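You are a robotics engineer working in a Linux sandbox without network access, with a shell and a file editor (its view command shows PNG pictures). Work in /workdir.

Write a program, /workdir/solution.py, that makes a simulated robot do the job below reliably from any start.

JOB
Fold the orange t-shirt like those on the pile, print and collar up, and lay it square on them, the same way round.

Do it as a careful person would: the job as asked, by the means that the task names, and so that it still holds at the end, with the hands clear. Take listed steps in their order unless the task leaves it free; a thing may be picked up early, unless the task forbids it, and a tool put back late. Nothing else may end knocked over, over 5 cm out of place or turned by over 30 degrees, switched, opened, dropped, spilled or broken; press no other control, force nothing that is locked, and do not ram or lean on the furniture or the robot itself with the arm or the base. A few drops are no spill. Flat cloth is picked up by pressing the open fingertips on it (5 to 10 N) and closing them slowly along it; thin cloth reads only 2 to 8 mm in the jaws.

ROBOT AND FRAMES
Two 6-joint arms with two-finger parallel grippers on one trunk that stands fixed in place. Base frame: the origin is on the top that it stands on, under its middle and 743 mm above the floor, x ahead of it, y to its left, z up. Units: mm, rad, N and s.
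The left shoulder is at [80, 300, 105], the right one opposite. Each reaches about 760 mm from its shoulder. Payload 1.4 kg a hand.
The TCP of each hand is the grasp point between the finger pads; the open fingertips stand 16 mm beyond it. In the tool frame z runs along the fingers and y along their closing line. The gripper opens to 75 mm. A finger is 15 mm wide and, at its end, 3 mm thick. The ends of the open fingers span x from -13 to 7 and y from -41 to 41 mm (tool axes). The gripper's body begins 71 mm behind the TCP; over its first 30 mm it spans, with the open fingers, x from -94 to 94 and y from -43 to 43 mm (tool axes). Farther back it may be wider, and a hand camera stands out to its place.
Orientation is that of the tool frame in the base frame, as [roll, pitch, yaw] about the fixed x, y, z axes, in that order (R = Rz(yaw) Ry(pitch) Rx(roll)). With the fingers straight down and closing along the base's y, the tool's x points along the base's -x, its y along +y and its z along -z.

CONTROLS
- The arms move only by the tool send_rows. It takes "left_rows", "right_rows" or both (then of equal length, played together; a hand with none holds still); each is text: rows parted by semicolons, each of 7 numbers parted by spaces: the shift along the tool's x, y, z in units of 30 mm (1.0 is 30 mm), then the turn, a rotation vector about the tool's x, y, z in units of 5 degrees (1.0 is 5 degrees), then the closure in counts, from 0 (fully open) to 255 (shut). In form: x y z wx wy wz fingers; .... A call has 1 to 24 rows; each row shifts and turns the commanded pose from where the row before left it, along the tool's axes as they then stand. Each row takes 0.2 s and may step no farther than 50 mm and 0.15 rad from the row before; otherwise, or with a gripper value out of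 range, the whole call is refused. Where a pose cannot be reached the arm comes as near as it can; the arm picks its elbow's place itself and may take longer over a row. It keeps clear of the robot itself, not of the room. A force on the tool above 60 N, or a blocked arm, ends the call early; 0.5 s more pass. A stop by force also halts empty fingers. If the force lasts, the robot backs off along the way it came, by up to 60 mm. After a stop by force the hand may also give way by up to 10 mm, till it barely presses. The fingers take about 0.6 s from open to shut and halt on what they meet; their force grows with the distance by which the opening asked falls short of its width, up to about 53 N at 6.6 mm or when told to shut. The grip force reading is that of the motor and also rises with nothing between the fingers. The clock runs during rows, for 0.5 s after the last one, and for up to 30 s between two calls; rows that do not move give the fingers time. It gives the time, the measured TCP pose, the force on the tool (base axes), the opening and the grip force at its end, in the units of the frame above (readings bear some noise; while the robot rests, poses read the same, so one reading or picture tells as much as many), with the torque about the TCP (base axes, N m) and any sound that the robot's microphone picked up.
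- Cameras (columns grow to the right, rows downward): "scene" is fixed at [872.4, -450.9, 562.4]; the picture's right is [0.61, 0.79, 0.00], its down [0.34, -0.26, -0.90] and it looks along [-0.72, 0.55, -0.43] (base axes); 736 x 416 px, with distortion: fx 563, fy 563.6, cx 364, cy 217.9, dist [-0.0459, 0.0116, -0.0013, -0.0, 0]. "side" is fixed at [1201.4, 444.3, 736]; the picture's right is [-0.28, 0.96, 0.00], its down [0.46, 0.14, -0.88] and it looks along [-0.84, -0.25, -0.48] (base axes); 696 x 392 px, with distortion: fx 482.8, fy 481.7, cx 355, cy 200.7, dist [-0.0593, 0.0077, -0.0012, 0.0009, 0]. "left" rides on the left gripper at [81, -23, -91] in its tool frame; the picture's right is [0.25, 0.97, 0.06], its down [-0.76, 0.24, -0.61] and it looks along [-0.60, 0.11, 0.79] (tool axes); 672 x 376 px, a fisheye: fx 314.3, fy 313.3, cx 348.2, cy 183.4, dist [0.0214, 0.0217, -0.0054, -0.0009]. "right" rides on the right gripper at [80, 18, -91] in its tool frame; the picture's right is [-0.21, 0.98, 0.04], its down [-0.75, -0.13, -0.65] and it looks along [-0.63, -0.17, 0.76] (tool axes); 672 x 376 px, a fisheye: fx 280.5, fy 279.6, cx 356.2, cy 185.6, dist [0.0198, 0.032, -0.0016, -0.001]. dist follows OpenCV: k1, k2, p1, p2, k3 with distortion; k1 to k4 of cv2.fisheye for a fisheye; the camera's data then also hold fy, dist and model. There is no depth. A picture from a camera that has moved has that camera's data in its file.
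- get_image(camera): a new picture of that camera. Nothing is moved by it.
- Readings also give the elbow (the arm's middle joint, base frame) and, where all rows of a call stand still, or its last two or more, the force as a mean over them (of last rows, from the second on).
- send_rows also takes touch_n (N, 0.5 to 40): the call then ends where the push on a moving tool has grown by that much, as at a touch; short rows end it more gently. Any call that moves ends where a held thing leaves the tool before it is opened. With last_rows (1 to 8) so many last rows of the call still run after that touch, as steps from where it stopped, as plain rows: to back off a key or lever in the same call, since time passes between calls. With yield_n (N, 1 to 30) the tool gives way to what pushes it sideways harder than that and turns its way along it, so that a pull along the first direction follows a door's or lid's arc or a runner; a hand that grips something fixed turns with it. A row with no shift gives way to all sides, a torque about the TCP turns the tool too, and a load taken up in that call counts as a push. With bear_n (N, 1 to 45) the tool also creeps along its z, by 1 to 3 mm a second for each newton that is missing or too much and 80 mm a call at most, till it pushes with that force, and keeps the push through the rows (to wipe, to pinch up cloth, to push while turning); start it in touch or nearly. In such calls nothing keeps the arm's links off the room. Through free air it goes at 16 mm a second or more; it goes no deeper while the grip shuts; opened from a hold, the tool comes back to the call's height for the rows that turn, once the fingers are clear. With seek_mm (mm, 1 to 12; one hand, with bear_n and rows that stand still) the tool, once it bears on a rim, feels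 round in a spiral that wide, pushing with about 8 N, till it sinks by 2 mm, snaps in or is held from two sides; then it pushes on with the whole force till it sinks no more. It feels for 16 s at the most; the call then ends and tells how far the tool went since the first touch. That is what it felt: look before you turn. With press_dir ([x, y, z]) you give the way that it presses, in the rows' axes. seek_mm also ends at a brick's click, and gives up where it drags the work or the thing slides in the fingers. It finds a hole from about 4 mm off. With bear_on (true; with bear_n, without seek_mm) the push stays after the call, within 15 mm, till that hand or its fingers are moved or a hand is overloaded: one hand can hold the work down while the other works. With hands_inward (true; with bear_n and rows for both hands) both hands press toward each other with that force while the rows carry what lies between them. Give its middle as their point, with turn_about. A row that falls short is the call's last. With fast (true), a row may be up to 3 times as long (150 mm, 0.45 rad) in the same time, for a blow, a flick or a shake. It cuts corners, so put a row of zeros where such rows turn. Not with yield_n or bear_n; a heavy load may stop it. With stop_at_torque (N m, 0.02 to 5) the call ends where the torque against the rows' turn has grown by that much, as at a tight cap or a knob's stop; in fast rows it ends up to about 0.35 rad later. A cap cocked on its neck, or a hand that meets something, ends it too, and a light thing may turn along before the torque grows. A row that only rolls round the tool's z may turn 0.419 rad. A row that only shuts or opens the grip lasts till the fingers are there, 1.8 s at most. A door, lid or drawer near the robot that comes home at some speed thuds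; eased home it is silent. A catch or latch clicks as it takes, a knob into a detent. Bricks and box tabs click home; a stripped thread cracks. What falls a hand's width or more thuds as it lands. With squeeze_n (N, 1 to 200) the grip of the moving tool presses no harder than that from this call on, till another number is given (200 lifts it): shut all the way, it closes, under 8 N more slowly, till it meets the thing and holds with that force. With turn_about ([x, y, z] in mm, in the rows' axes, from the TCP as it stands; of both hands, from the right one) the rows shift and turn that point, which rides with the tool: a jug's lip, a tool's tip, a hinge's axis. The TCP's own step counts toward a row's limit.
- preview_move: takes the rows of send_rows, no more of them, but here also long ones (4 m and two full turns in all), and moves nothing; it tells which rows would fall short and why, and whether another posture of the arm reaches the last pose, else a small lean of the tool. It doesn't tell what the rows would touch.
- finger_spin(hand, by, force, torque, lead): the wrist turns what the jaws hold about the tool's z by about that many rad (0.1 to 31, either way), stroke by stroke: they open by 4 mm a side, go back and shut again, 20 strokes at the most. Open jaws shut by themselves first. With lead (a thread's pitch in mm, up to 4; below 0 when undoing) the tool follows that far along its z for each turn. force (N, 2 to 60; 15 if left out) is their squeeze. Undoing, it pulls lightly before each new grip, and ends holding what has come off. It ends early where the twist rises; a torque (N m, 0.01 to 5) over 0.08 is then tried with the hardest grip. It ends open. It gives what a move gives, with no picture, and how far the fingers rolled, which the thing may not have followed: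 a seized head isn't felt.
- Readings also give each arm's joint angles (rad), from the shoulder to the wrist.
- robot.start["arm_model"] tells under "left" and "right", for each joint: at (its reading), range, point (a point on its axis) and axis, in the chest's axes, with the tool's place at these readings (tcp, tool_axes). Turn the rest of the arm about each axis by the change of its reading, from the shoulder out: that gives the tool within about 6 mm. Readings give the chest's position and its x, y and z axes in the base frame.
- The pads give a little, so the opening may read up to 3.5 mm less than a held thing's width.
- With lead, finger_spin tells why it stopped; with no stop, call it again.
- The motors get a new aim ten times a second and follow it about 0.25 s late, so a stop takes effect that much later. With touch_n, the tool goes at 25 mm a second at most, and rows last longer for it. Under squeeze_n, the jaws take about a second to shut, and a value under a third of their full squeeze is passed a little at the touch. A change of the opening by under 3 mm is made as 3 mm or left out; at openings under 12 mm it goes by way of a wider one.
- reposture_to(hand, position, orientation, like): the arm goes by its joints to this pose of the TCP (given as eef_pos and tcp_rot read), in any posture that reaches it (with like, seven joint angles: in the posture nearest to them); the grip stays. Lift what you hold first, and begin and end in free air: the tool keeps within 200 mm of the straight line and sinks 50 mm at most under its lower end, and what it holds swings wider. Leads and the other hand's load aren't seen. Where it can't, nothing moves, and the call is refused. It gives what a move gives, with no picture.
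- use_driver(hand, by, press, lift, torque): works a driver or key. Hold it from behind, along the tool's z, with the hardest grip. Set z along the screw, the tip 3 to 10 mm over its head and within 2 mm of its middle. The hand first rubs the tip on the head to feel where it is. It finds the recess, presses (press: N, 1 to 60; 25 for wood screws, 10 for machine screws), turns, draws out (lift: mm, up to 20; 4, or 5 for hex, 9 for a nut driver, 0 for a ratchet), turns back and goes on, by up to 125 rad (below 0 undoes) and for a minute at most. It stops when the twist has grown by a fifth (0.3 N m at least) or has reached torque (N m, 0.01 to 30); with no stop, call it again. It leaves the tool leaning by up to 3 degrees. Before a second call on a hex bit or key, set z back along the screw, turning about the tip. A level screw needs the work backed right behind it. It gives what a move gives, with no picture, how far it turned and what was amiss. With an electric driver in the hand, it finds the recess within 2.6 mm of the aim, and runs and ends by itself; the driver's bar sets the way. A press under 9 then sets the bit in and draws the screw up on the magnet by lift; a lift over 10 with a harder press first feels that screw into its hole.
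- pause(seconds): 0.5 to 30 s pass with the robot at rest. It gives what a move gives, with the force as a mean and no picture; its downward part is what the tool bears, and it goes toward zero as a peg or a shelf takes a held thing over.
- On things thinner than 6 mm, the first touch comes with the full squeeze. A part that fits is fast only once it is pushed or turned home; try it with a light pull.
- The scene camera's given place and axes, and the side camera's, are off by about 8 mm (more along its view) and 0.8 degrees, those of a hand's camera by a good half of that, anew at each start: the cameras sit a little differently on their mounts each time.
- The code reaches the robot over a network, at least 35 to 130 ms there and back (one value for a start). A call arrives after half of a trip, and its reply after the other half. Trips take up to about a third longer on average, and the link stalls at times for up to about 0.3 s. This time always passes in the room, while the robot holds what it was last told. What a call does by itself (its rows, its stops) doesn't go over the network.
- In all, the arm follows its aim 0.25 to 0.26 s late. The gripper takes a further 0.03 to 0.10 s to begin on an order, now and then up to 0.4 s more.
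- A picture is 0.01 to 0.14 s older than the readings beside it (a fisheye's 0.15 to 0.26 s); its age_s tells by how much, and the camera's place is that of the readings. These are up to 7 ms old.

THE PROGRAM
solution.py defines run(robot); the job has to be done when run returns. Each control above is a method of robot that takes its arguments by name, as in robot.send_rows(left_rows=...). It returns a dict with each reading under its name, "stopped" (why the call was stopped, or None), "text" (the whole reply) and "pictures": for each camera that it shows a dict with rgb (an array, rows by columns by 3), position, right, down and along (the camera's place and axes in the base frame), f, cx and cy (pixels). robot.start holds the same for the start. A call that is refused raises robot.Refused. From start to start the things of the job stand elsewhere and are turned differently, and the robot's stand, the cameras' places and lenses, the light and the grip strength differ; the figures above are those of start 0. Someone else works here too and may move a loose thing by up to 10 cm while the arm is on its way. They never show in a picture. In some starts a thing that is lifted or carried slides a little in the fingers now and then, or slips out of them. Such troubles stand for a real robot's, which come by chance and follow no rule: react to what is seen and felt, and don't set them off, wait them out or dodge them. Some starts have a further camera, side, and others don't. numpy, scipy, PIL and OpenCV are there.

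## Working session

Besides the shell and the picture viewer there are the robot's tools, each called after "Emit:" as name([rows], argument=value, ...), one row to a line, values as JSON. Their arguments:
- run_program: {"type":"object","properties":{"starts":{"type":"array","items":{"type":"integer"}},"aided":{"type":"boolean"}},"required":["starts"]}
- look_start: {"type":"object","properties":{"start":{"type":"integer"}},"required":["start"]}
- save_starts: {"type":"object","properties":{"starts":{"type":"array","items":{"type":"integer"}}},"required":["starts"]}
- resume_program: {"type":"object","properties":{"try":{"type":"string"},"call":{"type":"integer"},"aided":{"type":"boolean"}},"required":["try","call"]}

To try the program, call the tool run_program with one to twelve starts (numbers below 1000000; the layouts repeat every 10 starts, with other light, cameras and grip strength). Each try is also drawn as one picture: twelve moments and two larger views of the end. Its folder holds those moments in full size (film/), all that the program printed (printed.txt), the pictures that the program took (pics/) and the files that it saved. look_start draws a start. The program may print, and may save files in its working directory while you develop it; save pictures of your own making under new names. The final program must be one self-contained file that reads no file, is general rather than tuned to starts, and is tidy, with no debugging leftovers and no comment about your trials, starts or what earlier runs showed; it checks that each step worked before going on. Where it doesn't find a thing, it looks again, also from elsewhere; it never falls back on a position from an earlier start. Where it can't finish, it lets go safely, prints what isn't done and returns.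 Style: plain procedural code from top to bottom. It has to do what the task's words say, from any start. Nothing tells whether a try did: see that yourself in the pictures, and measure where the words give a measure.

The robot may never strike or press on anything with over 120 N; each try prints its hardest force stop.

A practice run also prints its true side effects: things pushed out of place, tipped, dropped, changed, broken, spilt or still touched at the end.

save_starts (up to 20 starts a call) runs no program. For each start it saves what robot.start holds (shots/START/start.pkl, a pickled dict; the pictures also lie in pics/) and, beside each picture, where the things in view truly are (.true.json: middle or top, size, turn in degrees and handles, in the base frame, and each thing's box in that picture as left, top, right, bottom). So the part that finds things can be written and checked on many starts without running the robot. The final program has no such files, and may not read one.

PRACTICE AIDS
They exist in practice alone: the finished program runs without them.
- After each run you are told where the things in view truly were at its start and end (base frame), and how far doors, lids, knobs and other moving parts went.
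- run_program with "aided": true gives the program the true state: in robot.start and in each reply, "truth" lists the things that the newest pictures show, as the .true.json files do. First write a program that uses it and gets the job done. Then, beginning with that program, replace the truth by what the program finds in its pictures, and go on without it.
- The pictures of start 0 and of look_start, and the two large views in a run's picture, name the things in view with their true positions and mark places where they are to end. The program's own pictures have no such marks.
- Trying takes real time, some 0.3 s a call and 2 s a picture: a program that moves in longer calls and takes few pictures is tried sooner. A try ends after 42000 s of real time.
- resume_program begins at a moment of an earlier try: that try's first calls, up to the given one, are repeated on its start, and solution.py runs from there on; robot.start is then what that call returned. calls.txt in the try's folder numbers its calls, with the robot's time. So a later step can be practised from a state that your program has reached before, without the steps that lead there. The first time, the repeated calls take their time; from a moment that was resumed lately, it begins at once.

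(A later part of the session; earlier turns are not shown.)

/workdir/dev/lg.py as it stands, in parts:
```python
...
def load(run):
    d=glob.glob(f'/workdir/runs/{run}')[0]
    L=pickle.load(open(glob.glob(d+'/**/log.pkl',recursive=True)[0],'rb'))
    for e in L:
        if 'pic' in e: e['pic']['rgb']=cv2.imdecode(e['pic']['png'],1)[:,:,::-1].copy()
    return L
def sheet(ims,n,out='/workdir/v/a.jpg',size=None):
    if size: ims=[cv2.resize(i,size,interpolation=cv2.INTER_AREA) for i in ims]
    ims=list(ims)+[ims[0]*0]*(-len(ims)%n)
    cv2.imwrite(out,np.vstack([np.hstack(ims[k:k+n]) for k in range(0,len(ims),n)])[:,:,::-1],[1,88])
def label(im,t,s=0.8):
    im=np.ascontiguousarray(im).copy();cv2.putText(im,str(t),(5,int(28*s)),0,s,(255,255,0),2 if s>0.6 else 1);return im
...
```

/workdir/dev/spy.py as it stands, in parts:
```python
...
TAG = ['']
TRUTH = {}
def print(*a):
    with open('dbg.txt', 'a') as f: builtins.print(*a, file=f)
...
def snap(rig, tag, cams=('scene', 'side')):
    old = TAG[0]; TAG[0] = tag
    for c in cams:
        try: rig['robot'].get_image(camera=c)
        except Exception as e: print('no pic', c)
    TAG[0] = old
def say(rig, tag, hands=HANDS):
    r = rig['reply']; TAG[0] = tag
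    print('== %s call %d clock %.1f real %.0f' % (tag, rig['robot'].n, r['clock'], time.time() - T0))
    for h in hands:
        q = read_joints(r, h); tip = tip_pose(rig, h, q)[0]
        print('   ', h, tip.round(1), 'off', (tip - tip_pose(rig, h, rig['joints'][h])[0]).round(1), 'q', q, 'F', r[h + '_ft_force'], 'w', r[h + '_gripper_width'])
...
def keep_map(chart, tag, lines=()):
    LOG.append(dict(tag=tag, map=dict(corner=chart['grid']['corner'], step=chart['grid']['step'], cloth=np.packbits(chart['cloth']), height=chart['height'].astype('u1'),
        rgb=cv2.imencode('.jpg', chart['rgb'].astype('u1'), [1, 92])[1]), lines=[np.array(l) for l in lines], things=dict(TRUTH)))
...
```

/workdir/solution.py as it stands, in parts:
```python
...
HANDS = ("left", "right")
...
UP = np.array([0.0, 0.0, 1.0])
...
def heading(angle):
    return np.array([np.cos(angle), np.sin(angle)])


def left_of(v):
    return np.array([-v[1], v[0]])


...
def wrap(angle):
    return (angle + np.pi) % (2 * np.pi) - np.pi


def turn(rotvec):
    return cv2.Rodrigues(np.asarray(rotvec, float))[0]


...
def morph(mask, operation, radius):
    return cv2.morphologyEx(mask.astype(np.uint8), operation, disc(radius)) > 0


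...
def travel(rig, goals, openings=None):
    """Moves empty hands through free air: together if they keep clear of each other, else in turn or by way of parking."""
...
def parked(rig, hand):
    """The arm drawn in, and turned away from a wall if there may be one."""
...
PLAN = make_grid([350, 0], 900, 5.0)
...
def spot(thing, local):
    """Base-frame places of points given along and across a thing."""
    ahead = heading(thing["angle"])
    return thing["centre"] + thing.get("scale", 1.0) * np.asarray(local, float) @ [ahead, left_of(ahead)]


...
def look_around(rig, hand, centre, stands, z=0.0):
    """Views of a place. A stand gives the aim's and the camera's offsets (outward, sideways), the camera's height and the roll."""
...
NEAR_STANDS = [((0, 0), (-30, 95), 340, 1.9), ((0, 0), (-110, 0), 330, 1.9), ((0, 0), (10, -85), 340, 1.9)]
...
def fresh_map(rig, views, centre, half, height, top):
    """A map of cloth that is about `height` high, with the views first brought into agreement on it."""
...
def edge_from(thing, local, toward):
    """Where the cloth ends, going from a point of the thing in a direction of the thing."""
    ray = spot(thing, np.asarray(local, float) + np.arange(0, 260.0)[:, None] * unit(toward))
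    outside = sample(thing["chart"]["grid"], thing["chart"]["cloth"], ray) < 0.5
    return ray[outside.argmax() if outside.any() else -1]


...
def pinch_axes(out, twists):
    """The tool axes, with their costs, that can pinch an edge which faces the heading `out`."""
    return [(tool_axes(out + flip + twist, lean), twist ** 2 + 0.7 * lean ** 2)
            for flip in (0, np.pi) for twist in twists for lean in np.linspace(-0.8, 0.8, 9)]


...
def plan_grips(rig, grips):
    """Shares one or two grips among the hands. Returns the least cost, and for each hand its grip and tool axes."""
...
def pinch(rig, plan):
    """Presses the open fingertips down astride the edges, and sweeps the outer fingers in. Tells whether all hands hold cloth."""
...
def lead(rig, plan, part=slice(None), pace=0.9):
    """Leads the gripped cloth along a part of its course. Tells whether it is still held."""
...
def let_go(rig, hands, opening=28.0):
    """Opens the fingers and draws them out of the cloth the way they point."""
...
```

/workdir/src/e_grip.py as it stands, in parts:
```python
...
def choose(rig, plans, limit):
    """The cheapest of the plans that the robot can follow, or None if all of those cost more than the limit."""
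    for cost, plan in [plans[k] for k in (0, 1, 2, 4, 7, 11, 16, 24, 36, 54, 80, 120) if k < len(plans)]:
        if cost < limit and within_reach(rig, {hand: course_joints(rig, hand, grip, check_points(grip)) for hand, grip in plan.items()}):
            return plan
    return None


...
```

```bash
cd /workdir && cat src/e_grip.py dev/spy.py dev/e2.py dev/mk.py
```

```text
# ---------------------------------------------------------------- gripping and leading cloth

PRESS = 7.0
BITE = 22.0


def tool_axes(closing, lean=0.0):
    """Fingers down and closing along this heading, then leaned about the closing line."""
    y = np.r_[heading(closing), 0.0]
    return turn(y * lean) @ np.column_stack([np.cross(y, -UP), y, -UP])


def pinch_axes(out, twists):
    """The tool axes, with their costs, that can pinch an edge which faces the heading `out`."""
    return [(tool_axes(out + flip + twist, lean), twist ** 2 + 0.7 * lean ** 2)
            for flip in (0, np.pi) for twist in twists for lean in np.linspace(-0.8, 0.8, 9)]


def check_points(grip):
    course = grip["course"]
    return [course[k] for k in np.linspace(0, len(course) - 1, min(len(course), 7)).round().astype(int)]


def hand_choices(rig, hand, grip):
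    """The ways in which this hand can make a grip and lead it along its course: (cost, tool axes, balls at each check point)."""
    choices = []
    for R, cost in grip["axes"]:
        q = inverse(hand, grip["course"][0][0], grip["course"][0][1] @ R)
        if leeway(q) < 0.0:
            continue
        balls = []
        for tip, G in check_points(grip):
            exact = inverse(hand, tip, G @ R)
            q = exact if leeway(exact) >= 0 and abs(exact[5] - q[5]) < 2 else joints_for(FLAWLESS, hand, tip, G @ R, q)
            here, axes = tip_pose(FLAWLESS, hand, q)
            balls.append(arm_balls(hand, q))
            wrist = np.delete(balls[-1][-9:], [-3, -2], 0)
            below = (wrist[:, 2] - wrist[:, 3] - sample(PLAN, rig["relief"], wrist[:, :2])).min() - rig["table"]
            cost += np.linalg.norm(here - tip) / 5 + grip["strict"] * np.linalg.norm(turn_of(G @ R @ axes.T)) ** 2
            cost += (min(0.0, own_gap(balls[-1]) - 30, below - 15) / 22) ** 2 + (min(0.0, room_gap(rig, balls[-1])) / 200) ** 2
        choices.append((cost, R, np.array(balls)))
    return sorted(choices, key=lambda choice: choice[0])[:40]


def plan_grips(rig, grips, hands=HANDS):
    """Ways to share one or two grips among the hands, the cheapest first: (cost, each hand's grip with its tool axes)."""
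    plans = []
    for order in itertools.permutations(hands, len(grips)):
        resting = arm_balls(OTHER[order[0]], parked(rig, OTHER[order[0]]))[None]
        for picks in itertools.product(*(hand_choices(rig, hand, grip) for hand, grip in zip(order, grips))):
            a, b = picks[0][2][:, 6:], picks[1][2][:, 6:] if len(picks) == 2 else resting
            between = (np.linalg.norm(a[:, :, None, :3] - b[:, None, :, :3], axis=3) - a[:, :, None, 3] - b[:, None, :, 3]).min()
            cost = sum(pick[0] for pick in picks) + (min(0.0, between - 35) / 20) ** 2
            plans.append((cost, {hand: {**grip, "R": pick[1]} for hand, grip, pick in zip(order, grips, picks)}))
    return sorted(plans, key=lambda plan: plan[0])


def course_joints(rig, hand, grip, course, q=None):
    way = []
    for tip, G in course:
        q = joints_for(rig, hand, tip, G @ grip["R"], q)
        way.append(q)
    return way


def choose(rig, plans, limit):
    """The cheapest of the plans that the robot can follow, or None if all of those cost more than the limit."""
    for cost, plan in [plans[k] for k in (0, 1, 2, 4, 7, 11, 16, 24, 36, 54, 80, 120) if k < len(plans)]:
        if cost < limit and within_reach(rig, {hand: course_joints(rig, hand, grip, check_points(grip)) for hand, grip in plan.items()}):
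            return plan
    return None


def approach(rig, goals, openings):
    """Brings hands to the given motor angles, two of them from apart. A hand without a goal is parked."""
    poses = {hand: tip_pose(rig, hand, q) for hand, q in goals.items()}
    first = {hand: goals.get(hand, parked(rig, hand)) for hand in HANDS}
    if len(goals) == 2 and free_way(rig, goals) < 40:
        for hand, (tip, R) in poses.items():
            first[hand] = joints_for(rig, hand, tip + 80 * unit(tip - poses[OTHER[hand]][0]) + 25 * UP, R, goals[hand])
    return travel(rig, first, openings) and follow(rig, {hand: [(q, openings[hand])] for hand, q in goals.items()})


def pressing(hand, q, force):
    """The motor angles that make the soft joints press the fingertips down with this force."""
    places, frames = link_frames(hand, q)
    tip = places[5] + frames[5] @ (TCP + TIP)
    torques = np.cross(np.einsum("jab,jb->ja", frames, AXES), tip - places) @ (-force * UP)
    return np.clip(q + torques / STIFFNESS, Q_LOW - 0.02, Q_HIGH + 0.02)


def pinch_joints(rig, hand, grip, opening, height):
    """Motor angles at which the inner finger stands over the grip's place, whatever the opening."""
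    R = grip["R"]
    outward = R[:, 1] * np.sign(R[:2, 1] @ grip["out"])
    return joints_for(rig, hand, grip["course"][0][0] + outward * max(opening - 5, 0) / 2 + height * UP, R, level=300)


def pinch(rig, plan):
    """Presses the open fingertips down astride the edges, and sweeps the outer fingers in. Tells whether all hands hold cloth."""
    hover = {hand: pinch_joints(rig, hand, grip, grip["opening"], 70) for hand, grip in plan.items()}
    if not approach(rig, hover, {hand: grip["opening"] for hand, grip in plan.items()}):
        return False
    steps = int(max(grip["opening"] for grip in plan.values()) / 5)
    ways = {}
    for hand, grip in plan.items():
        wide = grip["opening"]
        ways[hand] = [(pinch_joints(rig, hand, grip, wide, height), wide) for height in (40, 18, 6)]
        ways[hand] += [(pressing(hand, pinch_joints(rig, hand, grip, wide, 0), share * PRESS), wide) for share in (0.3, 0.7, 1.0)]
        ways[hand] += [(pressing(hand, pinch_joints(rig, hand, grip, opening, 0), PRESS + 0.1 * (k % 2)), opening)
                       for k, opening in enumerate([*np.linspace(wide, 0, steps + 1)[1:], 0])]
    return follow(rig, ways) and holding(rig, plan)


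def holding(rig, hands):
    return all(rig["reply"][hand + "_gripper_width"] > 0.7 for hand in hands)


def lead(rig, plan, part=slice(None), pace=0.9):
    """Leads the gripped cloth along a part of its course. Tells whether it is still held."""
    ways = {}
    for hand, grip in plan.items():
        q, ways[hand] = rig["joints"][hand], []
        for tip, G in grip["course"][part]:
            q = joints_for(rig, hand, tip, G @ grip["R"], q)
            ways[hand].append((q, 0.0))
    return follow(rig, ways, pace) and holding(rig, plan)


def let_go(rig, hands, opening=28.0):
    """Opens the fingers and draws them out of the cloth the way they point."""
    ways = {}
    for hand in hands:
        q, ways[hand] = rig["joints"][hand], []
        tip, R = tip_pose(rig, hand, q)
        upper = R[:, 1] * R[2, 1]
        for share, back, rise in ((0.5, 0.2, 0), (1, 0.5, 0), (1, 3, 0), (1, 14, 0), (1, 28, 4), (1, 36, 30), (1, 36, 60)):
            q = joints_for(rig, hand, tip + upper * share * opening / 2 - back * R[:, 2] + rise * UP, R, q)
            ways[hand].append((q, share * opening))
    return follow(rig, ways)


def fold_course(rig, start, end, landing, arch=0.7, lean=0.7):
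    """The fingertips' arc from a grip to where it is laid down, with the hand leaning ahead more and more."""
    axis = np.r_[left_of(unit(end - start)), 0.0]
    radius = np.linalg.norm(end - start) / 2
    return [(np.r_[(start + end) / 2 + (start - end) / 2 * np.cos(t), rig["table"] + 1 + arch * radius * np.sin(t) + landing * t / np.pi],
             turn(axis * lean * t / np.pi)) for t in np.linspace(0, np.pi, 13)]


def slide_course(rig, at, thing, goal):
    """The course of a point of a thing that is slid to another place and angle."""
    angle = goal["angle"] - thing["angle"]
    return [(np.r_[thing["centre"] + t * (goal["centre"] - thing["centre"]) + turn(UP * angle * t)[:2, :2] @ (at - thing["centre"]),
                   rig["table"] + 2], turn(UP * angle * t)) for t in np.linspace(0, 1, 13)]


def slide(rig, plan):
    """Presses open fingertips lightly on the cloth and slides it along."""
    ways = {}
    for hand, grip in plan.items():
        q, ways[hand] = None, []
        first, last = grip["course"][0], grip["course"][-1]
        stops = [(first, height) for height in (90, 45, 20, 6, 0)] + [(stop, 0) for stop in grip["course"]] + [(last, height) for height in (0, 5, 25, 90)]
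        for (tip, G), height in stops:
            q = joints_for(rig, hand, tip + height * UP, G @ grip["R"], q, level=300)
            ways[hand].append((q if height else pressing(hand, q, 3.5), grip["opening"]))
    return (approach(rig, {hand: way[0][0] for hand, way in ways.items()}, {hand: grip["opening"] for hand, grip in plan.items()})
            and follow(rig, ways, pace=0.6))


import time, pickle, builtins
T0 = time.time()
LOG = []
TAG = ['']
TRUTH = {}
def print(*a):
    with open('dbg.txt', 'a') as f: builtins.print(*a, file=f)
np.set_printoptions(precision=2, suppress=True, linewidth=200)
class Spy:
    def __init__(s, robot):
        s.r = robot; s.start = robot.start; s.Refused = robot.Refused; s.last = robot.start; s.n = 0
        s.note(s.start)
        for c, p in s.start.get('pictures', {}).items(): s.keep(c, p, s.start)
    def note(s, r):
        for t in sorted(r.get('truth') or [], key=lambda t: t['centre'][2]): TRUTH[t['name']] = t
    def keep(s, c, p, r):
        p = dict(p); p['png'] = cv2.imencode('.jpg', np.asarray(p.pop('rgb'))[:, :, ::-1], [1, 97, cv2.IMWRITE_JPEG_SAMPLING_FACTOR, cv2.IMWRITE_JPEG_SAMPLING_FACTOR_444])[1]
        e = dict(tag=TAG[0], cam=c, pic=p, truth=r.get('truth'), call=s.n, reply={k: v for k, v in s.last.items() if k not in ('pictures', 'text', 'truth')})
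        LOG.append(e)
    def __getattr__(s, name):
        def call(**k):
            r = getattr(s.r, name)(**k); s.n += 1; s.note(r)
            if name == 'get_image': s.keep(k['camera'], r['pictures'][k['camera']], r)
            elif name != 'preview_move':
                s.last = r
                notes = [l for l in r['text'].split('\n') if not l.startswith(('left_', 'right_', 'chest', 'clock')) and 'allow a turn' not in l]
                if (notes and name == 'send_rows') or r['stopped']: print('NOTE', s.n, name, r['stopped'], notes)
            return r
        return call
def dump(rig=None):
    if rig: LOG.append(dict(tag='rig', rig={k: v for k, v in rig.items() if k in ('flaws', 'mount', 'orange', 'table', 'fixed')}))
    pickle.dump(LOG, open('log.pkl', 'wb'))
def snap(rig, tag, cams=('scene', 'side')):
    old = TAG[0]; TAG[0] = tag
    for c in cams:
        try: rig['robot'].get_image(camera=c)
        except Exception as e: print('no pic', c)
    TAG[0] = old
def say(rig, tag, hands=HANDS):
    r = rig['reply']; TAG[0] = tag
    print('== %s call %d clock %.1f real %.0f' % (tag, rig['robot'].n, r['clock'], time.time() - T0))
    for h in hands:
        q = read_joints(r, h); tip = tip_pose(rig, h, q)[0]
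        print('   ', h, tip.round(1), 'off', (tip - tip_pose(rig, h, rig['joints'][h])[0]).round(1), 'q', q, 'F', r[h + '_ft_force'], 'w', r[h + '_gripper_width'])
def variant(robot):
    return KEYS.get(tuple(np.round(robot.start['pictures']['scene']['position']).astype(int).tolist()), -1)
def run(robot):
    rig = make_rig(Spy(robot))
    try: main(rig)
    except Exception:
        import traceback; print(traceback.format_exc()); builtins.print(traceback.format_exc()[-150:])
    dump(rig)
def keep_map(chart, tag, lines=()):
    LOG.append(dict(tag=tag, map=dict(corner=chart['grid']['corner'], step=chart['grid']['step'], cloth=np.packbits(chart['cloth']), height=chart['height'].astype('u1'),
        rgb=cv2.imencode('.jpg', chart['rgb'].astype('u1'), [1, 92])[1]), lines=[np.array(l) for l in lines], things=dict(TRUTH)))
def checkpoint(rig, tag, **more):
    import copy
    st = {k: copy.deepcopy(v) for k, v in rig.items() if k not in ('robot', 'reply')}
    LOG.append(dict(tag=tag, call=rig['robot'].n, state=st, more=more)); print('CHECKPOINT', tag, rig['robot'].n)

def chart_of(rig, centre, half, height, top):
    views = [v for h in HANDS for v in look_around(rig, h, centre, WIDE_STANDS if half > 200 else NEAR_STANDS[::2])]
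    return fresh_map(rig, views, centre, half, height, top)

def see(rig, shirt, sides, tag, height=8):
    TAG[0] = tag
    chart = chart_of(rig, shirt['centre'], 290, height, 50)
    s = fit_shirt(chart, sides, shirt)
    keep_map(chart, tag, [spot(s, np.c_[SHIRT[:, 0], np.clip(SHIRT[:, 1], *sides)])])
    print('shirt', tag, s['centre'], np.degrees(s['angle']), s['covered'], 'edges', [[int(local_of(s, edge_from(s, (v, 0), (0, d)))[1]) for v in (-180, -100, 0, 80, 160)] for d in (-1, 1)])
    say(rig, tag, []); return s

def edge_grip(rig, shirt, local, toward, twists=(-.6, -.3, 0, .3, .6), bite=BITE, opening=40):
    out = unit(spot(shirt, toward) - shirt['centre'])
    at = edge_from(shirt, local, toward) - bite * out
    return {'at': at, 'out': out, 'opening': opening, 'axes': pinch_axes(angle_of(out), twists), 'strict': 0.3}

def do(rig, grips, tag):
    t = time.time(); cost, plan = plan_grips(rig, grips)
    print('plan', tag, cost, '%.1f s' % (time.time() - t), {h: (g['at'], g['R'][:, 1], g['R'][:, 2]) for h, g in plan.items()})
    print('pinch', pinch(rig, plan)); say(rig, tag + ' shut', plan); snap(rig, tag + ' shut', list(plan))
    print('lead', lead(rig, plan, slice(0, 7))); snap(rig, tag + ' mid', ['scene', 'side', *plan])
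    print('lead', lead(rig, plan, slice(7, None))); say(rig, tag + ' over', plan); snap(rig, tag + ' over', ['scene', 'side', *plan])
    let_go(rig, plan)

def drag_course(rig, at, pivot, shift, angle, lift=12):
    return [(np.r_[pivot + t * np.array(shift) + turn(UP * angle * t)[:2, :2] @ (at - pivot), rig['table'] + 1 + lift * min(1, 6 * t, 6.4 - 6 * t)], turn(UP * angle * t)) for t in np.linspace(0, 1, 13)]

def slide(rig, shirt, shift, angle):
    grips = []
    for v in (110, -110):
        at = spot(shirt, (v, 0))
        grips.append({'at': at, 'out': heading(0), 'opening': 60, 'axes': pinch_axes(0, np.linspace(-1.5, 1.5, 7)), 'strict': 2, 'course': drag_course(rig, at, shirt['centre'], shift, angle, 0)})
    cost, plan = plan_grips(rig, grips)
    J = lambda h, k, z: joints_for(rig, h, plan[h]['course'][k][0] + z * UP, plan[h]['course'][k][1] @ plan[h]['R'], level=300)
    travel(rig, {h: J(h, 0, 60) for h in plan}, {h: 60 for h in plan})
    follow(rig, {h: [(J(h, 0, z), 60) for z in (30, 10, 3)] + [(pressing(h, J(h, k, 0), 4), 60) for k in (0, *range(13))] + [(J(h, 12, z), 60) for z in (3, 20, 60)] for h in plan})

def main(rig):
    V = variant(rig['robot']) // 10
    views, centre = survey(rig); rig['relief'] = np.zeros(PLAN['xy'].shape[:2]); say(rig, 'surveyed', [])
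    chart = cloth_map(rig, [views[i] for i in (0, 1, 8, 9, 14, 15)], centre, 290, 40)
    shirt = fit_shirt(chart, (-300, 300)); keep_map(chart, 'flat', [spot(shirt, SHIRT)])
    print('V', V, 'table', rig['table'], shirt['centre'], shirt['angle'], shirt['scale'], shirt['covered'])
    if V == 0:
        for shift, angle in (((0, 70), 0), ((0, 0), 0.4)):
            slide(rig, shirt, shift, angle)
            shirt = see(rig, shirt, (-300, 300), 'slid')
        return
    if V == 1:
        for specs, shift, angle in (([((85, 200), (-.53, .85)), ((85, -200), (-.53, -.85))], (0, 100), 0.2), ([((-150, 125), (-1, 0)), ((-150, -125), (-1, 0))], (10, -70), 0.4)):
            grips = [edge_grip(rig, shirt, *s) for s in specs]
            for g in grips: g['course'] = drag_course(rig, g['at'], shirt['centre'], shift, angle)
            do(rig, grips, 'drag'); shirt = see(rig, shirt, (-300, 300), 'dragged')
        return
    lean, line, arch, bite = {2: (.7, 88, .7, 22), 3: (.35, 88, .7, 22), 4: (1.0, 88, .7, 22), 5: (.7, 88, .5, 15), 6: (.7, 92, .85, 22), 7: (.7, 88, .7, 28)}[V]
    sides = [-300, 300]
    for n, d in enumerate((1, -1)):
        grips = [edge_grip(rig, shirt, (95, 195 * d), (-.53, .85 * d), bite=bite), edge_grip(rig, shirt, (-178, 100 * d), (0, d), bite=bite)]
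        for g, landing in zip(grips, (18 + 10 * n, 18)):
            v, u = local_of(shirt, g['at'])
            g['course'] = fold_course(rig, g['at'], spot(shirt, (v, 2 * line * d - u)), landing, arch, lean)
        do(rig, grips, 'side%d' % n); sides[(d + 1) // 2] = 83 * d
        shirt = see(rig, shirt, sides, 'side%d' % n, 12 + 6 * n)
    checkpoint(rig, 'strip', shirt={k: v for k, v in shirt.items() if k != 'chart'})
    if V in (3, 5):
        slide(rig, shirt, (0, 50), -1.0); shirt['angle'] -= 1.0; shirt['centre'] = shirt['centre'] + [0, 50]; shirt = see(rig, shirt, sides, 'turned', 18)
    if V <= 5:
        if V in (2, 3, 5): grips = [edge_grip(rig, shirt, (-150, 58 * d), (-1, 0), bite=27, opening=50) for d in (1, -1)]
        else: grips = [edge_grip(rig, shirt, (-178, 0), (0, d), bite=27, opening=50) for d in (1, -1)]
    elif V == 6: grips = [edge_grip(rig, shirt, (-150, 0), (-1, 0), bite=27, opening=50)]
    else: grips = [edge_grip(rig, shirt, (-150, 0), (-1, 0), bite=45, opening=65)]
    for g in grips:
        v, u = local_of(shirt, g['at'])
        g['course'] = fold_course(rig, g['at'], spot(shirt, (-v - 25, u)), 35, .75, .7)
    do(rig, grips, 'half')
    TAG[0] = 'packet'; keep_map(chart_of(rig, spot(shirt, (100, 0)), 190, 35, 75), 'packet'); snap(rig, 'packet')
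    checkpoint(rig, 'packet', shirt={k: v for k, v in shirt.items() if k != 'chart'})
import sys,glob,json,os
keys={tuple(int(round(v)) for v in json.load(open(f))['position']):int(f.split('/')[3]) for f in glob.glob('/workdir/shots/*/pics/000_scene.json')}
text=''.join(open(f).read() for f in sorted(glob.glob('/workdir/src/*.py')))
if len(sys.argv)>1:
    text+=''.join(open(f'/workdir/dev/{n}.py').read() for n in ['spy']+sys.argv[1:])+f'\nKEYS={keys}\n'
open('/workdir/solution.py','w').write(text)
```

View /workdir/start0/pics/000_scene.png

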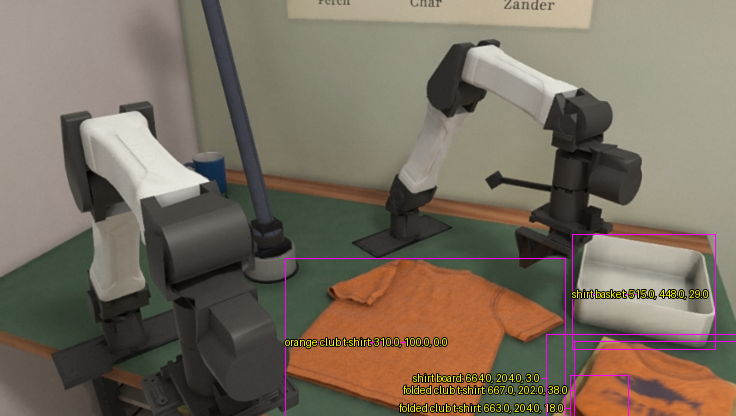

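```bash
cd /workdir && cat dev/maps.py dev/lg.py dev/off.py dev/fake.py && ls runs/008_start74 runs/008_start74/film && cat shots/4/pics/000_scene.true.json
```

```text
import sys,cv2,numpy as np
from lg import load,sheet,label
def draw(e,name,w,top=60,half=None):
    m=e['map'];rgb=cv2.imdecode(m['rgb'],1);n=len(rgb);cloth=np.unpackbits(m['cloth'])[:n*n].reshape(n,n)
    for l in e['lines']:
        p=((l.reshape(-1,2)-m['corner'])/m['step'])[:,::-1].round().astype('i4')
        if len(p)==1: cv2.circle(rgb,tuple(p[0].tolist()),3,(0,255,255),-1)
        else: cv2.polylines(rgb,[p],True,(0,255,255),1)
    hm=(cv2.applyColorMap(np.clip(m['height']*255./top,0,255).astype('u1'),cv2.COLORMAP_TURBO)[:,:,::-1]*cloth[...,None]).astype('u1')
    k=max(0,int(n/2-half/m['step'])) if half else 0
    f=lambda i:cv2.resize(np.ascontiguousarray(i[::-1,::-1][k:n-k,k:n-k]),(w,w),interpolation=cv2.INTER_AREA)
    return label(f(rgb),name+' '+e['tag'],.55),f(hm)
if __name__=='__main__':
    run,starts=sys.argv[1].split(':');n=int(sys.argv[2]);w=int(sys.argv[3]);tags=sys.argv[4].split(',') if len(sys.argv)>4 and sys.argv[4] else None
    o=dict(a.split('=') for a in sys.argv[5:]);ims=[]
    for s in starts.split(','):
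        for e in load(f'{run}_start{s}'):
            if 'map' in e and (not tags or any(t in e['tag'] for t in tags)):
                a,b=draw(e,s,w,float(o.get('top',60)),float(o.get('half',0)));ims.append(np.vstack([a,b]) if o.get('h','1')=='1' else a)
    sheet(ims,n,o.get('out','/workdir/v/a.jpg'))
import pickle,cv2,numpy as np,glob,sys
def load(run):
    d=glob.glob(f'/workdir/runs/{run}')[0]
    L=pickle.load(open(glob.glob(d+'/**/log.pkl',recursive=True)[0],'rb'))
    for e in L:
        if 'pic' in e: e['pic']['rgb']=cv2.imdecode(e['pic']['png'],1)[:,:,::-1].copy()
    return L
def sheet(ims,n,out='/workdir/v/a.jpg',size=None):
    if size: ims=[cv2.resize(i,size,interpolation=cv2.INTER_AREA) for i in ims]
    ims=list(ims)+[ims[0]*0]*(-len(ims)%n)
    cv2.imwrite(out,np.vstack([np.hstack(ims[k:k+n]) for k in range(0,len(ims),n)])[:,:,::-1],[1,88])
def label(im,t,s=0.8):
    im=np.ascontiguousarray(im).copy();cv2.putText(im,str(t),(5,int(28*s)),0,s,(255,255,0),2 if s>0.6 else 1);return im
if __name__=='__main__':
    cams=sys.argv[2].split(',');n=int(sys.argv[3]);w=int(sys.argv[4])
    tags=sys.argv[5].split(',') if len(sys.argv)>5 else None
    ims=[label(e['pic']['rgb'],f"{i} {e['tag']}") for r in sys.argv[1].split(',') for i,e in enumerate(load(r)) if e.get('cam') in cams and (not tags or any(t in e['tag'] for t in tags))]
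    sheet(ims,n,size=(w,w*9//16))
import sys,time,glob
from lg import load,sheet,label
for f in sorted(glob.glob('/workdir/src/*.py')): exec(compile(open(f).read(),f,'exec'))
np.set_printoptions(precision=2,suppress=True,linewidth=200)
def blank():
    return dict(flaws={'left':np.zeros(45),'right':np.zeros(45),'scene':np.zeros(6),'side':np.zeros(6)},mount={},orange={},ties=[],table=-5.,fixed=['scene','side'])
def truths(L):
    return {t['name']:t for e in L for t in sorted(e.get('truth') or [],key=lambda t:t['centre'][2])}
def views_of(rig,L):
    V=[]
    for e in L:
        if 'pic' in e:
            rig['reply']=e['reply'];V.append(make_view(rig,e['cam'],e['pic']));V[-1]['tag']=e['tag'];V[-1]['truth']=truths([e])
    return V
def px(grid,p): return tuple(((np.array(p[:2])-grid['corner'])/grid['step']).round().astype(int)[::-1].tolist())
def up(im): return np.ascontiguousarray(im[::-1,::-1])
import pickle
def calibrated(s):
    L=load(f'007_start{s}');rig,plays=pickle.load(open(f'/tmp/cal{s}.pkl','rb'));rig['ties']=[];V=views_of(rig,L)
    for v,p in zip(V,plays): v['play']=p;place_view(rig,v)
    return rig,V,truths(L)
import sys,pickle,runpy,numpy as np,os,json,glob,time
exec(open('/workdir/src/a_arm.py').read())
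class Robot:
    Refused=RuntimeError
    def __init__(s,i):
        s.start=pickle.load(open(f'/workdir/shots/{i}/start.pkl','rb'))
        s.start['truth']=[t for k in (int(i)%10,int(i)%10+10,i) for f in glob.glob(f'/workdir/shots/{k}/pics/*.true.json') for t in json.load(open(f))['things']]
        s.r=dict(s.start);s.pose={h:forward(h,read_joints(s.r,h)) for h in HANDS};s.low=99
    def get_image(s,camera): return s.start
    def pause(s,seconds): return s.r
    def reposture_to(s,**k): return s.r
    def send_rows(s,fast=False,**k):
        s.r=dict(s.r);Q={}
        for h in HANDS:
            Q[h]=[read_joints(s.r,h)]*24
            if h+'_rows' not in k: continue
            p,R=s.pose[h];rows=k[h+'_rows'].split(';');assert len(rows)<=24;Q[h]=[]
            for row in rows:
                a=np.array(row.split(),float);m=3 if fast else 1
                assert np.linalg.norm(a[:3])*30<=50*m and np.radians(np.linalg.norm(a[3:6])*5)<=.15*m,row
                p=p+R@a[:3]*30;R=R@turn(np.radians(a[3:6]*5))
                q=inverse(h,p+R@TIP,R);Q[h].append(q)
                if leeway(q)<-.04: print('!!! unreachable',h,p,q)
            s.pose[h]=p,R;g=-1 if h=='left' else 1
            s.r[h+'_eef_pos']=p;s.r[h+'_tcp_rot']=Rotation.from_matrix(R).as_euler('xyz');s.r[h+'_joint angles']=[g*q[0],q[1],0,q[2],q[3],g*q[4]+np.pi/2,g*q[5]]
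            s.r[h+'_gripper_width']=max(5,75*(1-a[6]/255))
        s.low=min([s.low]+[clearance({'left':a,'right':b}) for a,b in zip(Q['left'],Q['right'])])
        s.r['clock']+=len(rows)*.2+.6
        return s.r
os.makedirs('/tmp/fk',exist_ok=True);os.chdir('/tmp/fk');open('dbg.txt','w')
for i in sys.argv[1:]:
    t=time.time();r=Robot(int(i));runpy.run_path('/workdir/solution.py')['run'](r);print(i,'clock %.0f least gap %.0f cpu %.1f'%(r.r['clock'],r.low,time.time()-t))
runs/008_start74:
calls.txt
dbg.txt
film
film.png
log.pkl
pics
printed.txt
solution.py

runs/008_start74/film:
00_0s.png
01_19s.png
02_31s.png
03_50s.png
04_60s.png
05_76s.png
06_85s.png
07_106s.png
08_109s.png
09_132s.png
10_137s.png
11_153s.png
{"time_s": 0.0, "things": [{"name": "orange club t-shirt", "centre": [327.0, -59.0, -1.0], "corners": [[205.0, -282.0, -1.0], [504.0, -242.0, -1.0], [542.0, 72.0, 0.0], [86.0, 11.0, 0.0]], "top_z": 5.0, "own_corners": [[504.0, -242.0, -1.0], [205.0, -282.0, -1.0], [86.0, 11.0, 0.0], [542.0, 72.0, 0.0]], "lies_open": 1.0, "neck": [304.0, 120.0, -1.0], "box": [239, 174, 548, 428]}, {"name": "shirt basket", "centre": [671.0, 164.0, 30.0], "size": [205.0, 225.0, 65.0], "yaw": 9.0, "tilt": 0, "foot_top_z": [-3.0, 62.0], "box": [380, 57, 523, 170]}, {"name": "folded club t-shirt", "centre": [671.0, -139.0, 38.0], "corners": [[668.0, -258.0, 37.0], [778.0, -190.0, 34.0], [705.0, -30.0, 46.0], [563.0, -118.0, 45.0]], "top_z": 48.0, "box": [510, 153, 587, 203]}, {"name": "folded club t-shirt", "centre": [666.0, -138.0, 19.0], "corners": [[661.0, -256.0, 19.0], [772.0, -191.0, 16.0], [703.0, -31.0, 27.0], [569.0, -81.0, 25.0]], "top_z": 28.0, "box": [507, 169, 522, 204]}, {"name": "shirt board", "centre": [667.0, -137.0, 3.0], "size": [200.0, 235.0, 12.0], "yaw": 31.0,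 "tilt": 0, "foot_top_z": [-3.0, 9.0], "box": [493, 153, 625, 255]}]}
```

```bash
cd /workdir/dev && python maps.py 008:24,44,74 3 420 packet top=70 && python -c "
from lg import *
ims=[label(e['pic']['rgb'],e['tag']) for e in load('008_start74') if e.get('cam') in ('scene','side') and any(t in e['tag'] for t in ('half','packet'))]
sheet(ims,2,'/workdir/v/b.jpg',(700,394))"
```

```text
(no output)
```

View /workdir/v/a.jpg

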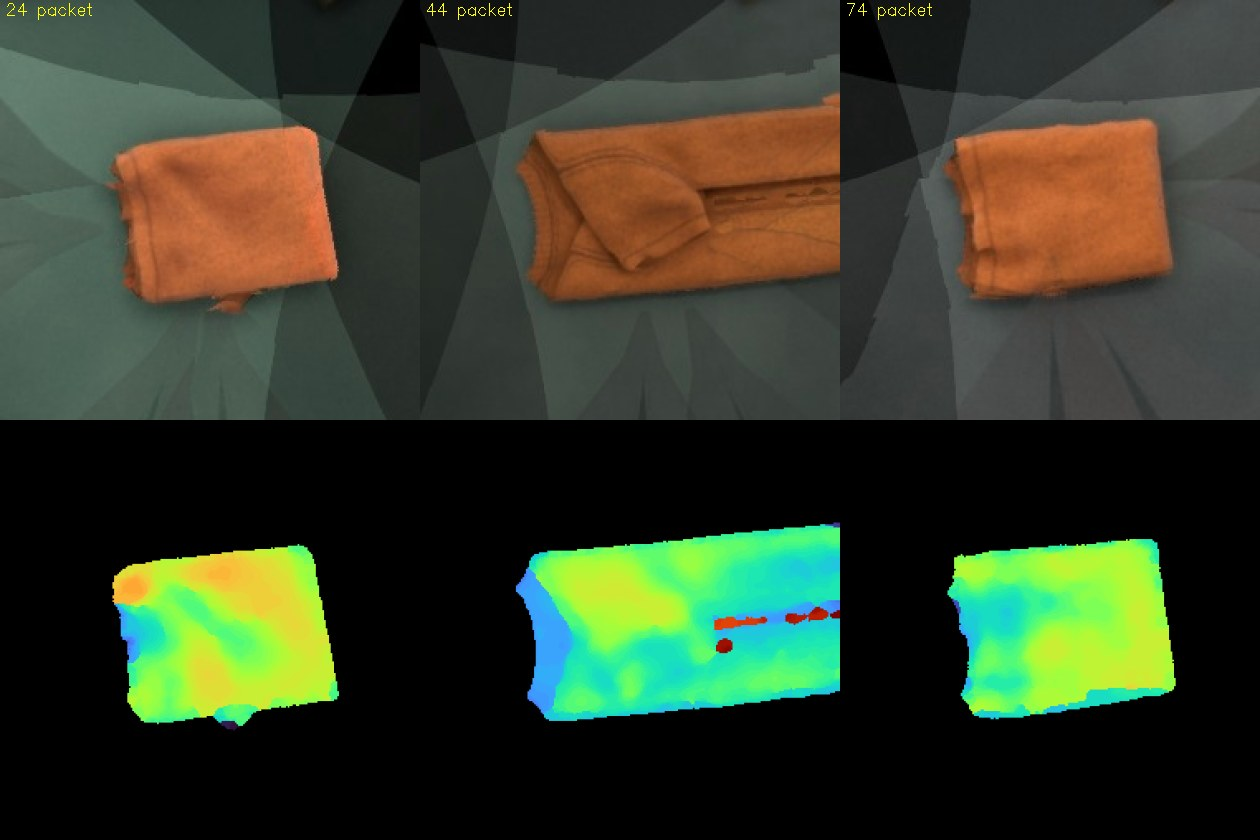

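View /workdir/v/b.jpg

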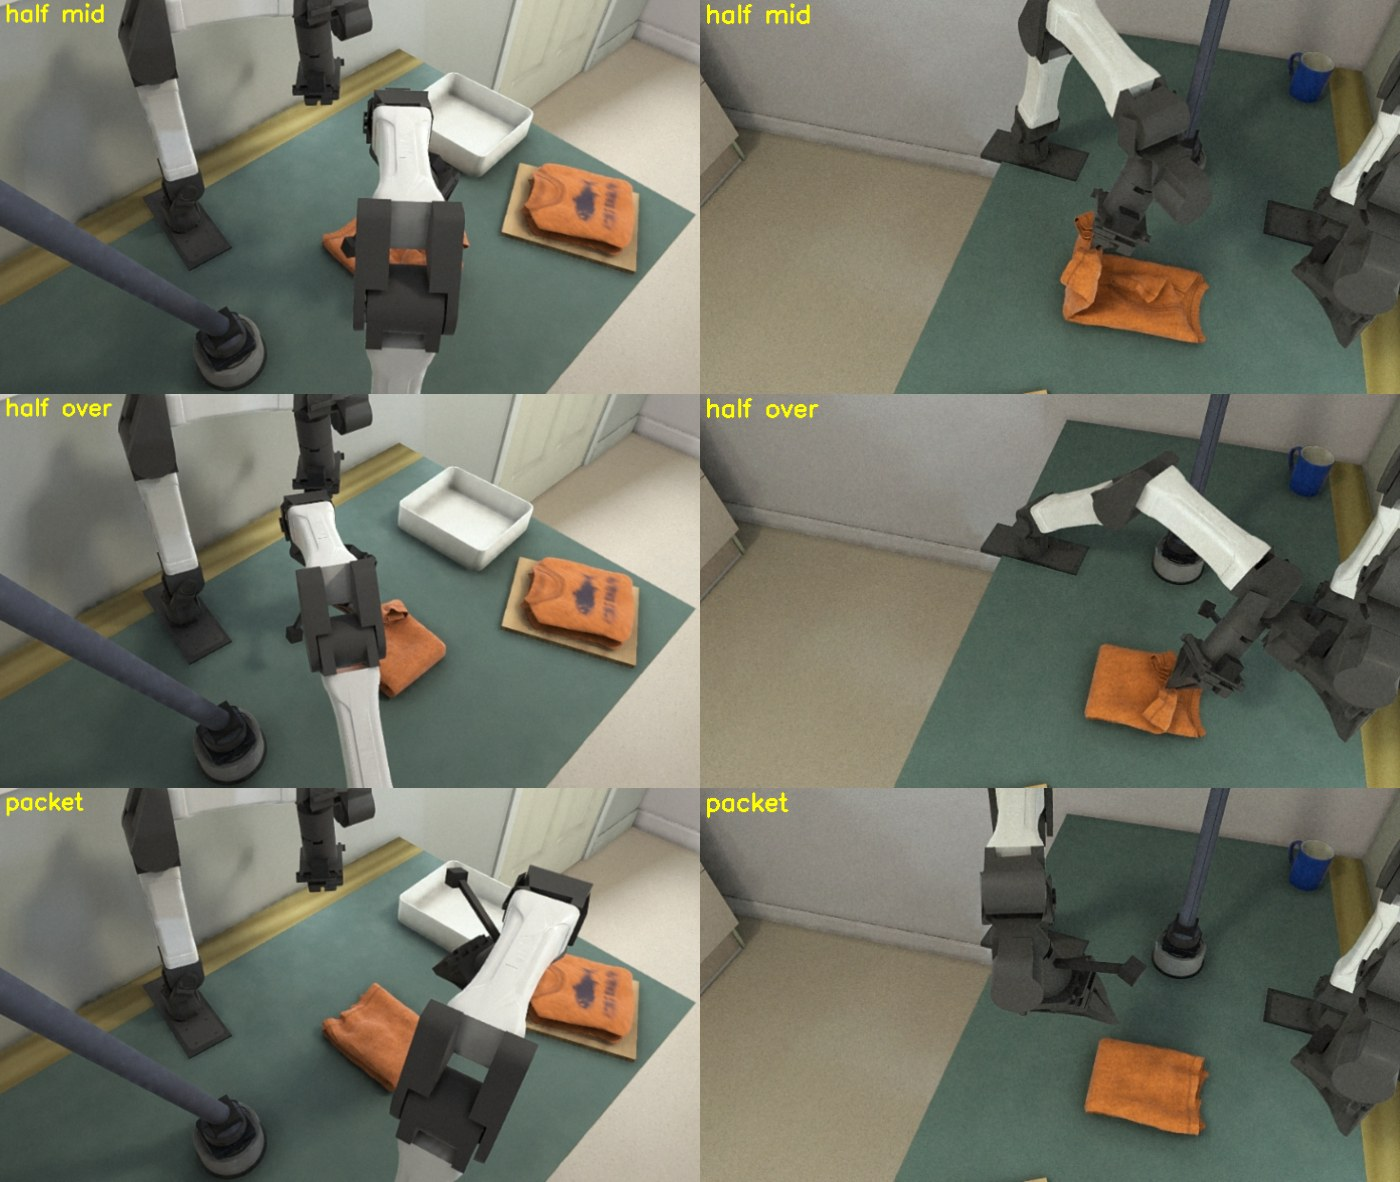

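```bash
cd /workdir && for s in 74 24 64 34 54; do tail -n 5 runs/008_start$s/calls.txt | cut -c1-100; grep CHECK runs/008_start$s/dbg.txt; done; tail -n 22 runs/008_start74/dbg.txt
```

```text
134 150.4 s send_rows
135 151.5 s pause
136 151.6 s get_image
137 152.5 s get_image
138 152.6 s get_image
CHECKPOINT strip 112
CHECKPOINT packet 138
140 157.6 s send_rows
141 158.8 s pause
142 158.9 s get_image
143 159.8 s get_image
144 159.9 s get_image
CHECKPOINT strip 113
CHECKPOINT packet 144
135 137.4 s send_rows
136 138.5 s pause
137 138.5 s get_image
138 139.2 s get_image
139 139.3 s get_image
CHECKPOINT strip 113
CHECKPOINT packet 139
123 142.5 s pause
124 142.5 s get_image
125 144.2 s send_rows
126 145.3 s pause
127 145.3 s get_image
CHECKPOINT strip 112
124 141.5 s pause
125 141.8 s get_image
126 143.4 s send_rows
127 144.5 s pause
128 144.6 s get_image
CHECKPOINT strip 113
plan side1 0.09233147885333469 1.9 s {'left': (array([508.61,  46.95]), array([ 0.74, -0.67,  0.  ]), array([ 0.,  0., -1.])), 'right': (array([ 464.05, -230.84]), array([0.99, 0.13, 0.  ]), array([ 0.,  0., -1.]))}
pinch True
== side1 shut call 87 clock 103.8 real 248
    left [508.9  45.8   1.2] off [14.7 -5.7 29.2] q [-0.59  1.08  0.61  1.39  0.02  1.67] F [0.0, -0.7, 7.9] w 3.8
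    right [ 467.8 -231.5   -4.6] off [14.3  5.4 14.5] q [0.07 0.61 1.46 1.04 0.01 1.46] F [0.2, 0.7, 5.4] w 2.5
lead True
lead True
== side1 over call 95 clock 108.6 real 311
    left [278.8  16.6  30.9] off [-0.5 -1.2  2.8] q [-1.32  0.34  1.99  0.64 -0.66  0.96] F [-0.4, -1.3, 0.4] w 3.5
    right [ 390.9 -238.3   17.5] off [-0.9  1.7 -0.6] q [ 0.03 -0.18  2.61  0.01 -0.07  1.43] F [0.1, 0.7, 0.4] w 2.5
shirt side1 [322.29 -72.76] 97.10786016206501 0.8396200534942734 edges [[-82, -73, -65, -62, -63], [69, 71, 73, 74, 71]]
== side1 call 112 clock 123.5 real 348
CHECKPOINT strip 112
plan half 0.18758018421541767 0.6 s {'right': (array([ 340.77, -220.94]), array([-0.12,  0.99,  0.  ]), array([ 0.39,  0.05, -0.92]))}
pinch True
== half shut call 114 clock 132.2 real 385
    right [ 338.6 -229.5   -0.7] off [21.1 -2.5 14.7] q [ 0.29 -0.04  2.32  0.46  0.09  0.09] F [-0.7, -2.2, 8.1] w 4.8
lead True
lead True
== half over call 120 clock 136.6 real 427
    right [307.9  48.3  35.8] off [ 1.  -2.   0.8] q [1.17 0.91 0.89 1.46 0.69 0.84] F [-0.8, -3.0, 0.0] w 4.2
CHECKPOINT packet 138
```

```bash
cd /workdir && cat > dev/mk.py <<'EOF'
import sys,glob,json,os,pickle,zlib,base64
keys={tuple(int(round(v)) for v in json.load(open(f))['position']):int(f.split('/')[3]) for f in glob.glob('/workdir/shots/*/pics/000_scene.json')}
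text=''.join(open(f).read() for f in sorted(glob.glob('/workdir/src/*.py')))
names=[a for a in sys.argv[1:] if '=' not in a];o=dict(a.split('=',1) for a in sys.argv[1:] if '=' in a)
if names:
    text+=''.join(open(f'/workdir/dev/{n}.py').read() for n in ['spy']+names)+f'\nKEYS={keys}\n'
    cks=[]
    for c in filter(None,o.pop('ck','').split(',')):
        run,tag=c.split(':');L=pickle.load(open(f'/workdir/runs/{run}/log.pkl','rb'))
        i=[k for k,e in enumerate(L) if 'state' in e and tag in (e['tag'],str(e['call']))][-1]
        th={t['name']:t for e in L[:i] for t in sorted(e.get('truth') or [],key=lambda t:t['centre'][2])}
        cks.append({**L[i],'clock':[e['reply']['clock'] for e in L[:i] if 'reply' in e][-1],'truth':th})
    text+='CKS=%r\nP=%r\n'%(base64.b85encode(zlib.compress(pickle.dumps(cks))),{k:eval(v) for k,v in o.items()})
open('/workdir/solution.py','w').write(text)
EOF
cat >> dev/spy.py <<'EOF'
def restore(rig):
    import zlib, base64
    cks = pickle.loads(zlib.decompress(base64.b85decode(CKS)))
    ck = min(cks, key=lambda c: abs(c['clock'] - rig['reply']['clock']))
    rig.update(ck['state']); TRUTH.update(ck['truth']); print('restored', ck['tag'], ck['call'], P)
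    return ck['more']
EOF
cat > dev/e4.py <<'EOF'

def chart_of(rig, centre, half, height, top, hands=HANDS):
    views = [v for h in hands for v in look_around(rig, h, centre, NEAR_STANDS[::2] if len(hands) == 2 else NEAR_STANDS, height)]
    return fresh_map(rig, views, centre, half, height, top)

def carry_course(rig, at, packet, pile, yaw, hang):
    back, ahead = -heading(packet['angle']), heading(pile['angle'])
    z0 = rig['table'] + 1
    course = [(np.r_[at + back * 0.8 * hang * (1 - np.cos(t)), z0 + hang * np.sin(t)], np.eye(3)) for t in np.linspace(0, np.pi / 2, 6)]
    end = pile['centre'] + ahead * (hang - packet['length'] / 2)
    over = np.r_[end - ahead * (hang + P.get('beyond', -10)), pile['top'] + hang + 30]
    first = np.r_[course[-1][0][:2], over[2]]
    course += [(first + t * (over - first), turn(UP * yaw * t)) for t in np.linspace(0, 1, 7)]
    axis = np.r_[left_of(ahead), 0]
    land = P.get('land', 15)
    course += [(np.r_[over[:2] + (end - over[:2]) * np.sin(t) ** P.get('pw', 1), pile['top'] + land + (hang - land) * np.cos(t)], turn(axis * P.get('lean', 1.0) * t / (np.pi / 2)) @ turn(UP * yaw)) for t in np.linspace(0, np.pi / 2, 8)]
    return course

def main(rig):
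    shirt = restore(rig)['shirt']; rig['relief'] = np.zeros(PLAN['xy'].shape[:2])
    try: print('file access', open('/workdir/dev/mk.py').read(10))
    except Exception as e: print('no file access', e)
    TAG[0] = 'packet'
    chart = chart_of(rig, spot(shirt, (100, 0)), 190, 35, 75)
    xy = chart['grid']['xy'][morph(chart['cloth'], cv2.MORPH_OPEN, 15)]
    c, size, a = cv2.minAreaRect(xy); a = np.radians(a); a = shirt['angle'] + wrap(4 * (a - shirt['angle'])) / 4
    packet = {'centre': np.array(c), 'angle': a, 'chart': chart}
    neck, fold = edge_from(packet, (0, 0), (1, 0)), edge_from(packet, (0, 0), (-1, 0))
    packet['length'] = np.linalg.norm(neck - fold) + 10
    t = TRUTH['folded club t-shirt']; pile = {'centre': np.array(t['centre'][:2]), 'angle': np.radians(121), 'top': t['top_z']}
    at = neck - P.get('bite', 45) * heading(a)
    keep_map(chart, 'packet', [at]); print(packet['centre'], a, size, packet['length'])
    hang = np.linalg.norm(at - fold)
    plans = []
    for k in (-1, 0, 1):
        yaw = wrap(pile['angle'] - a - np.pi) + 2 * np.pi * k
        if abs(yaw) < 4.5:
            grip = {'at': at, 'out': heading(a), 'opening': P.get('opening', 70), 'axes': pinch_axes(a, [0]), 'strict': 1.0, 'course': carry_course(rig, at, packet, pile, yaw, hang), 'yaw': yaw}
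            plans += plan_grips(rig, [grip])
    plans.sort(key=lambda p: p[0]); print([round(p[0], 2) for p in plans[:8]])
    plan = choose(rig, plans, 100)
    print({h: (g['yaw'], g['R']) for h, g in plan.items()})
    print('pinch', pinch(rig, plan)); say(rig, 'shut', plan); snap(rig, 'shut', ['scene', 'side', *plan])
    for tag, part in (('half up', slice(0, 4)), ('up', slice(4, 7)), ('over', slice(7, 14)), ('half down', slice(14, 18)), ('down', slice(18, None))):
        print(lead(rig, plan, part, pace=0.5)); say(rig, tag, plan); snap(rig, tag, ['scene', 'side', *plan])
    let_go(rig, plan, P.get('release', 40))
    TAG[0] = 'laid'; keep_map(chart_of(rig, pile['centre'], 190, 80, 130, ['right']), 'laid', [np.array(t['corners'])[:, :2]])
    travel(rig, {h: parked(rig, h) for h in HANDS}); snap(rig, 'laid', ['scene', 'side', *plan])
EOF
python dev/mk.py e4 ck=008_start74:packet && python -m py_compile solution.py
```

```text
(no output)
```

Emit:
resume_program(try="008_start74", call=135, aided=true)

```text
start 74: the program ran to its end; ended at 211 s after 55 calls; force stops 0; side effects: none; picture: runs/010_start74/film.png
truly, at the start (base frame, mm): orange club t-shirt middle [327.0, -59.0, -1.0], its own corners (two of the hem, then the upper outer ends) [[504.0, -242.0, -1.0], [205.0, -282.0, -1.0], [86.0, 11.0, 0.0], [542.0, 72.0, 0.0]], the middle of its top edge [304.0, 120.0, -1.0], 100% lying open; shirt basket middle [671.0, 164.0, 30.0], turned 9.0 degrees; folded club t-shirt middle [671.0, -139.0, 38.0]; folded club t-shirt middle [666.0, -138.0, 19.0]; shirt board middle [667.0, -137.0, 3.0], turned 31.0 degrees
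truly, at the end (base frame, mm): orange club t-shirt middle [594.0, -163.0, 46.0], its own corners (two of the hem, then the upper outer ends) [[642.0, -232.0, 72.0], [741.0, -116.0, 54.0], [547.0, -122.0, 39.0], [526.0, -154.0, 21.0]], the middle of its top edge [469.0, -137.0, -1.0], 28% lying open; folded club t-shirt middle [671.0, -140.0, 37.0]; folded club t-shirt middle [666.0, -138.0, 18.0]; shirt basket middle [671.0, 164.0, 30.0], turned 9.0 degrees; shirt board middle [667.0, -137.0, 3.0], turned 31.0 degrees
```

```bash
cd /workdir && cat runs/010_start74/dbg.txt && cd dev && python lg.py 010_start74 scene,side,right 3 520 shut,up,over,down
```

```text
restored packet 138 {}
file access import sys
[312.71  14.82] 1.7011996241120373 (153.62709045410156, 191.17440795898438) 191.999999999818
[np.float64(2.66), np.float64(3.19), np.float64(3.97), np.float64(4.98), np.float64(6.8), np.float64(8.4), np.float64(9.04), np.float64(9.99)]
{'right': (np.float64(-2.730943882788692), array([[-0.99, -0.13,  0.  ],
       [-0.13,  0.99,  0.  ],
       [ 0.  ,  0.  , -1.  ]]))}
pinch True
== shut call 17 clock 175.4 real 372
    right [304.2  61.2   2.1] off [-2.5 10.1 22.6] q [ 0.9   0.82  1.08  1.21 -0.02  0.72] F [-0.9, 1.7, 6.8] w 3.8
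True
== half up call 21 clock 177.9 real 396
    right [308.8  14.4 109. ] off [-4.2  1.8 -1.9] q [ 0.83  0.64  0.95  1.49 -0.01  0.65] F [3.1, 2.9, 0.6] w 3.8
True
== up call 25 clock 180.6 real 416
    right [321.1 -53.3 210.5] off [-0.2 -2.  -4.3] q [ 0.69  0.3   1.04  1.5  -0.01  0.53] F [-1.0, -1.2, -1.2] w 3.5
True
== over call 30 clock 189.8 real 501
    right [ 708.  -218.5  180.5] off [-6.8 -5.5 -4.1] q [0.1  0.88 0.58 0.9  0.1  2.  ] F [0.6, -0.3, 0.4] w 3.5
True
== half down call 34 clock 192.5 real 528
    right [ 660.1 -136.   134.6] off [-4.2 -8.2 -4.4] q [0.37 0.88 0.68 0.98 0.53 2.01] F [-3.6, -1.5, -1.9] w 3.5
True
== down call 38 clock 196.0 real 575
    right [ 648.6 -111.2   65.5] off [-1.4 -7.2  2.5] q [ 0.58  0.92  1.4  -0.21  1.27  2.03] F [0.7, 0.3, 0.5] w 3.2
```

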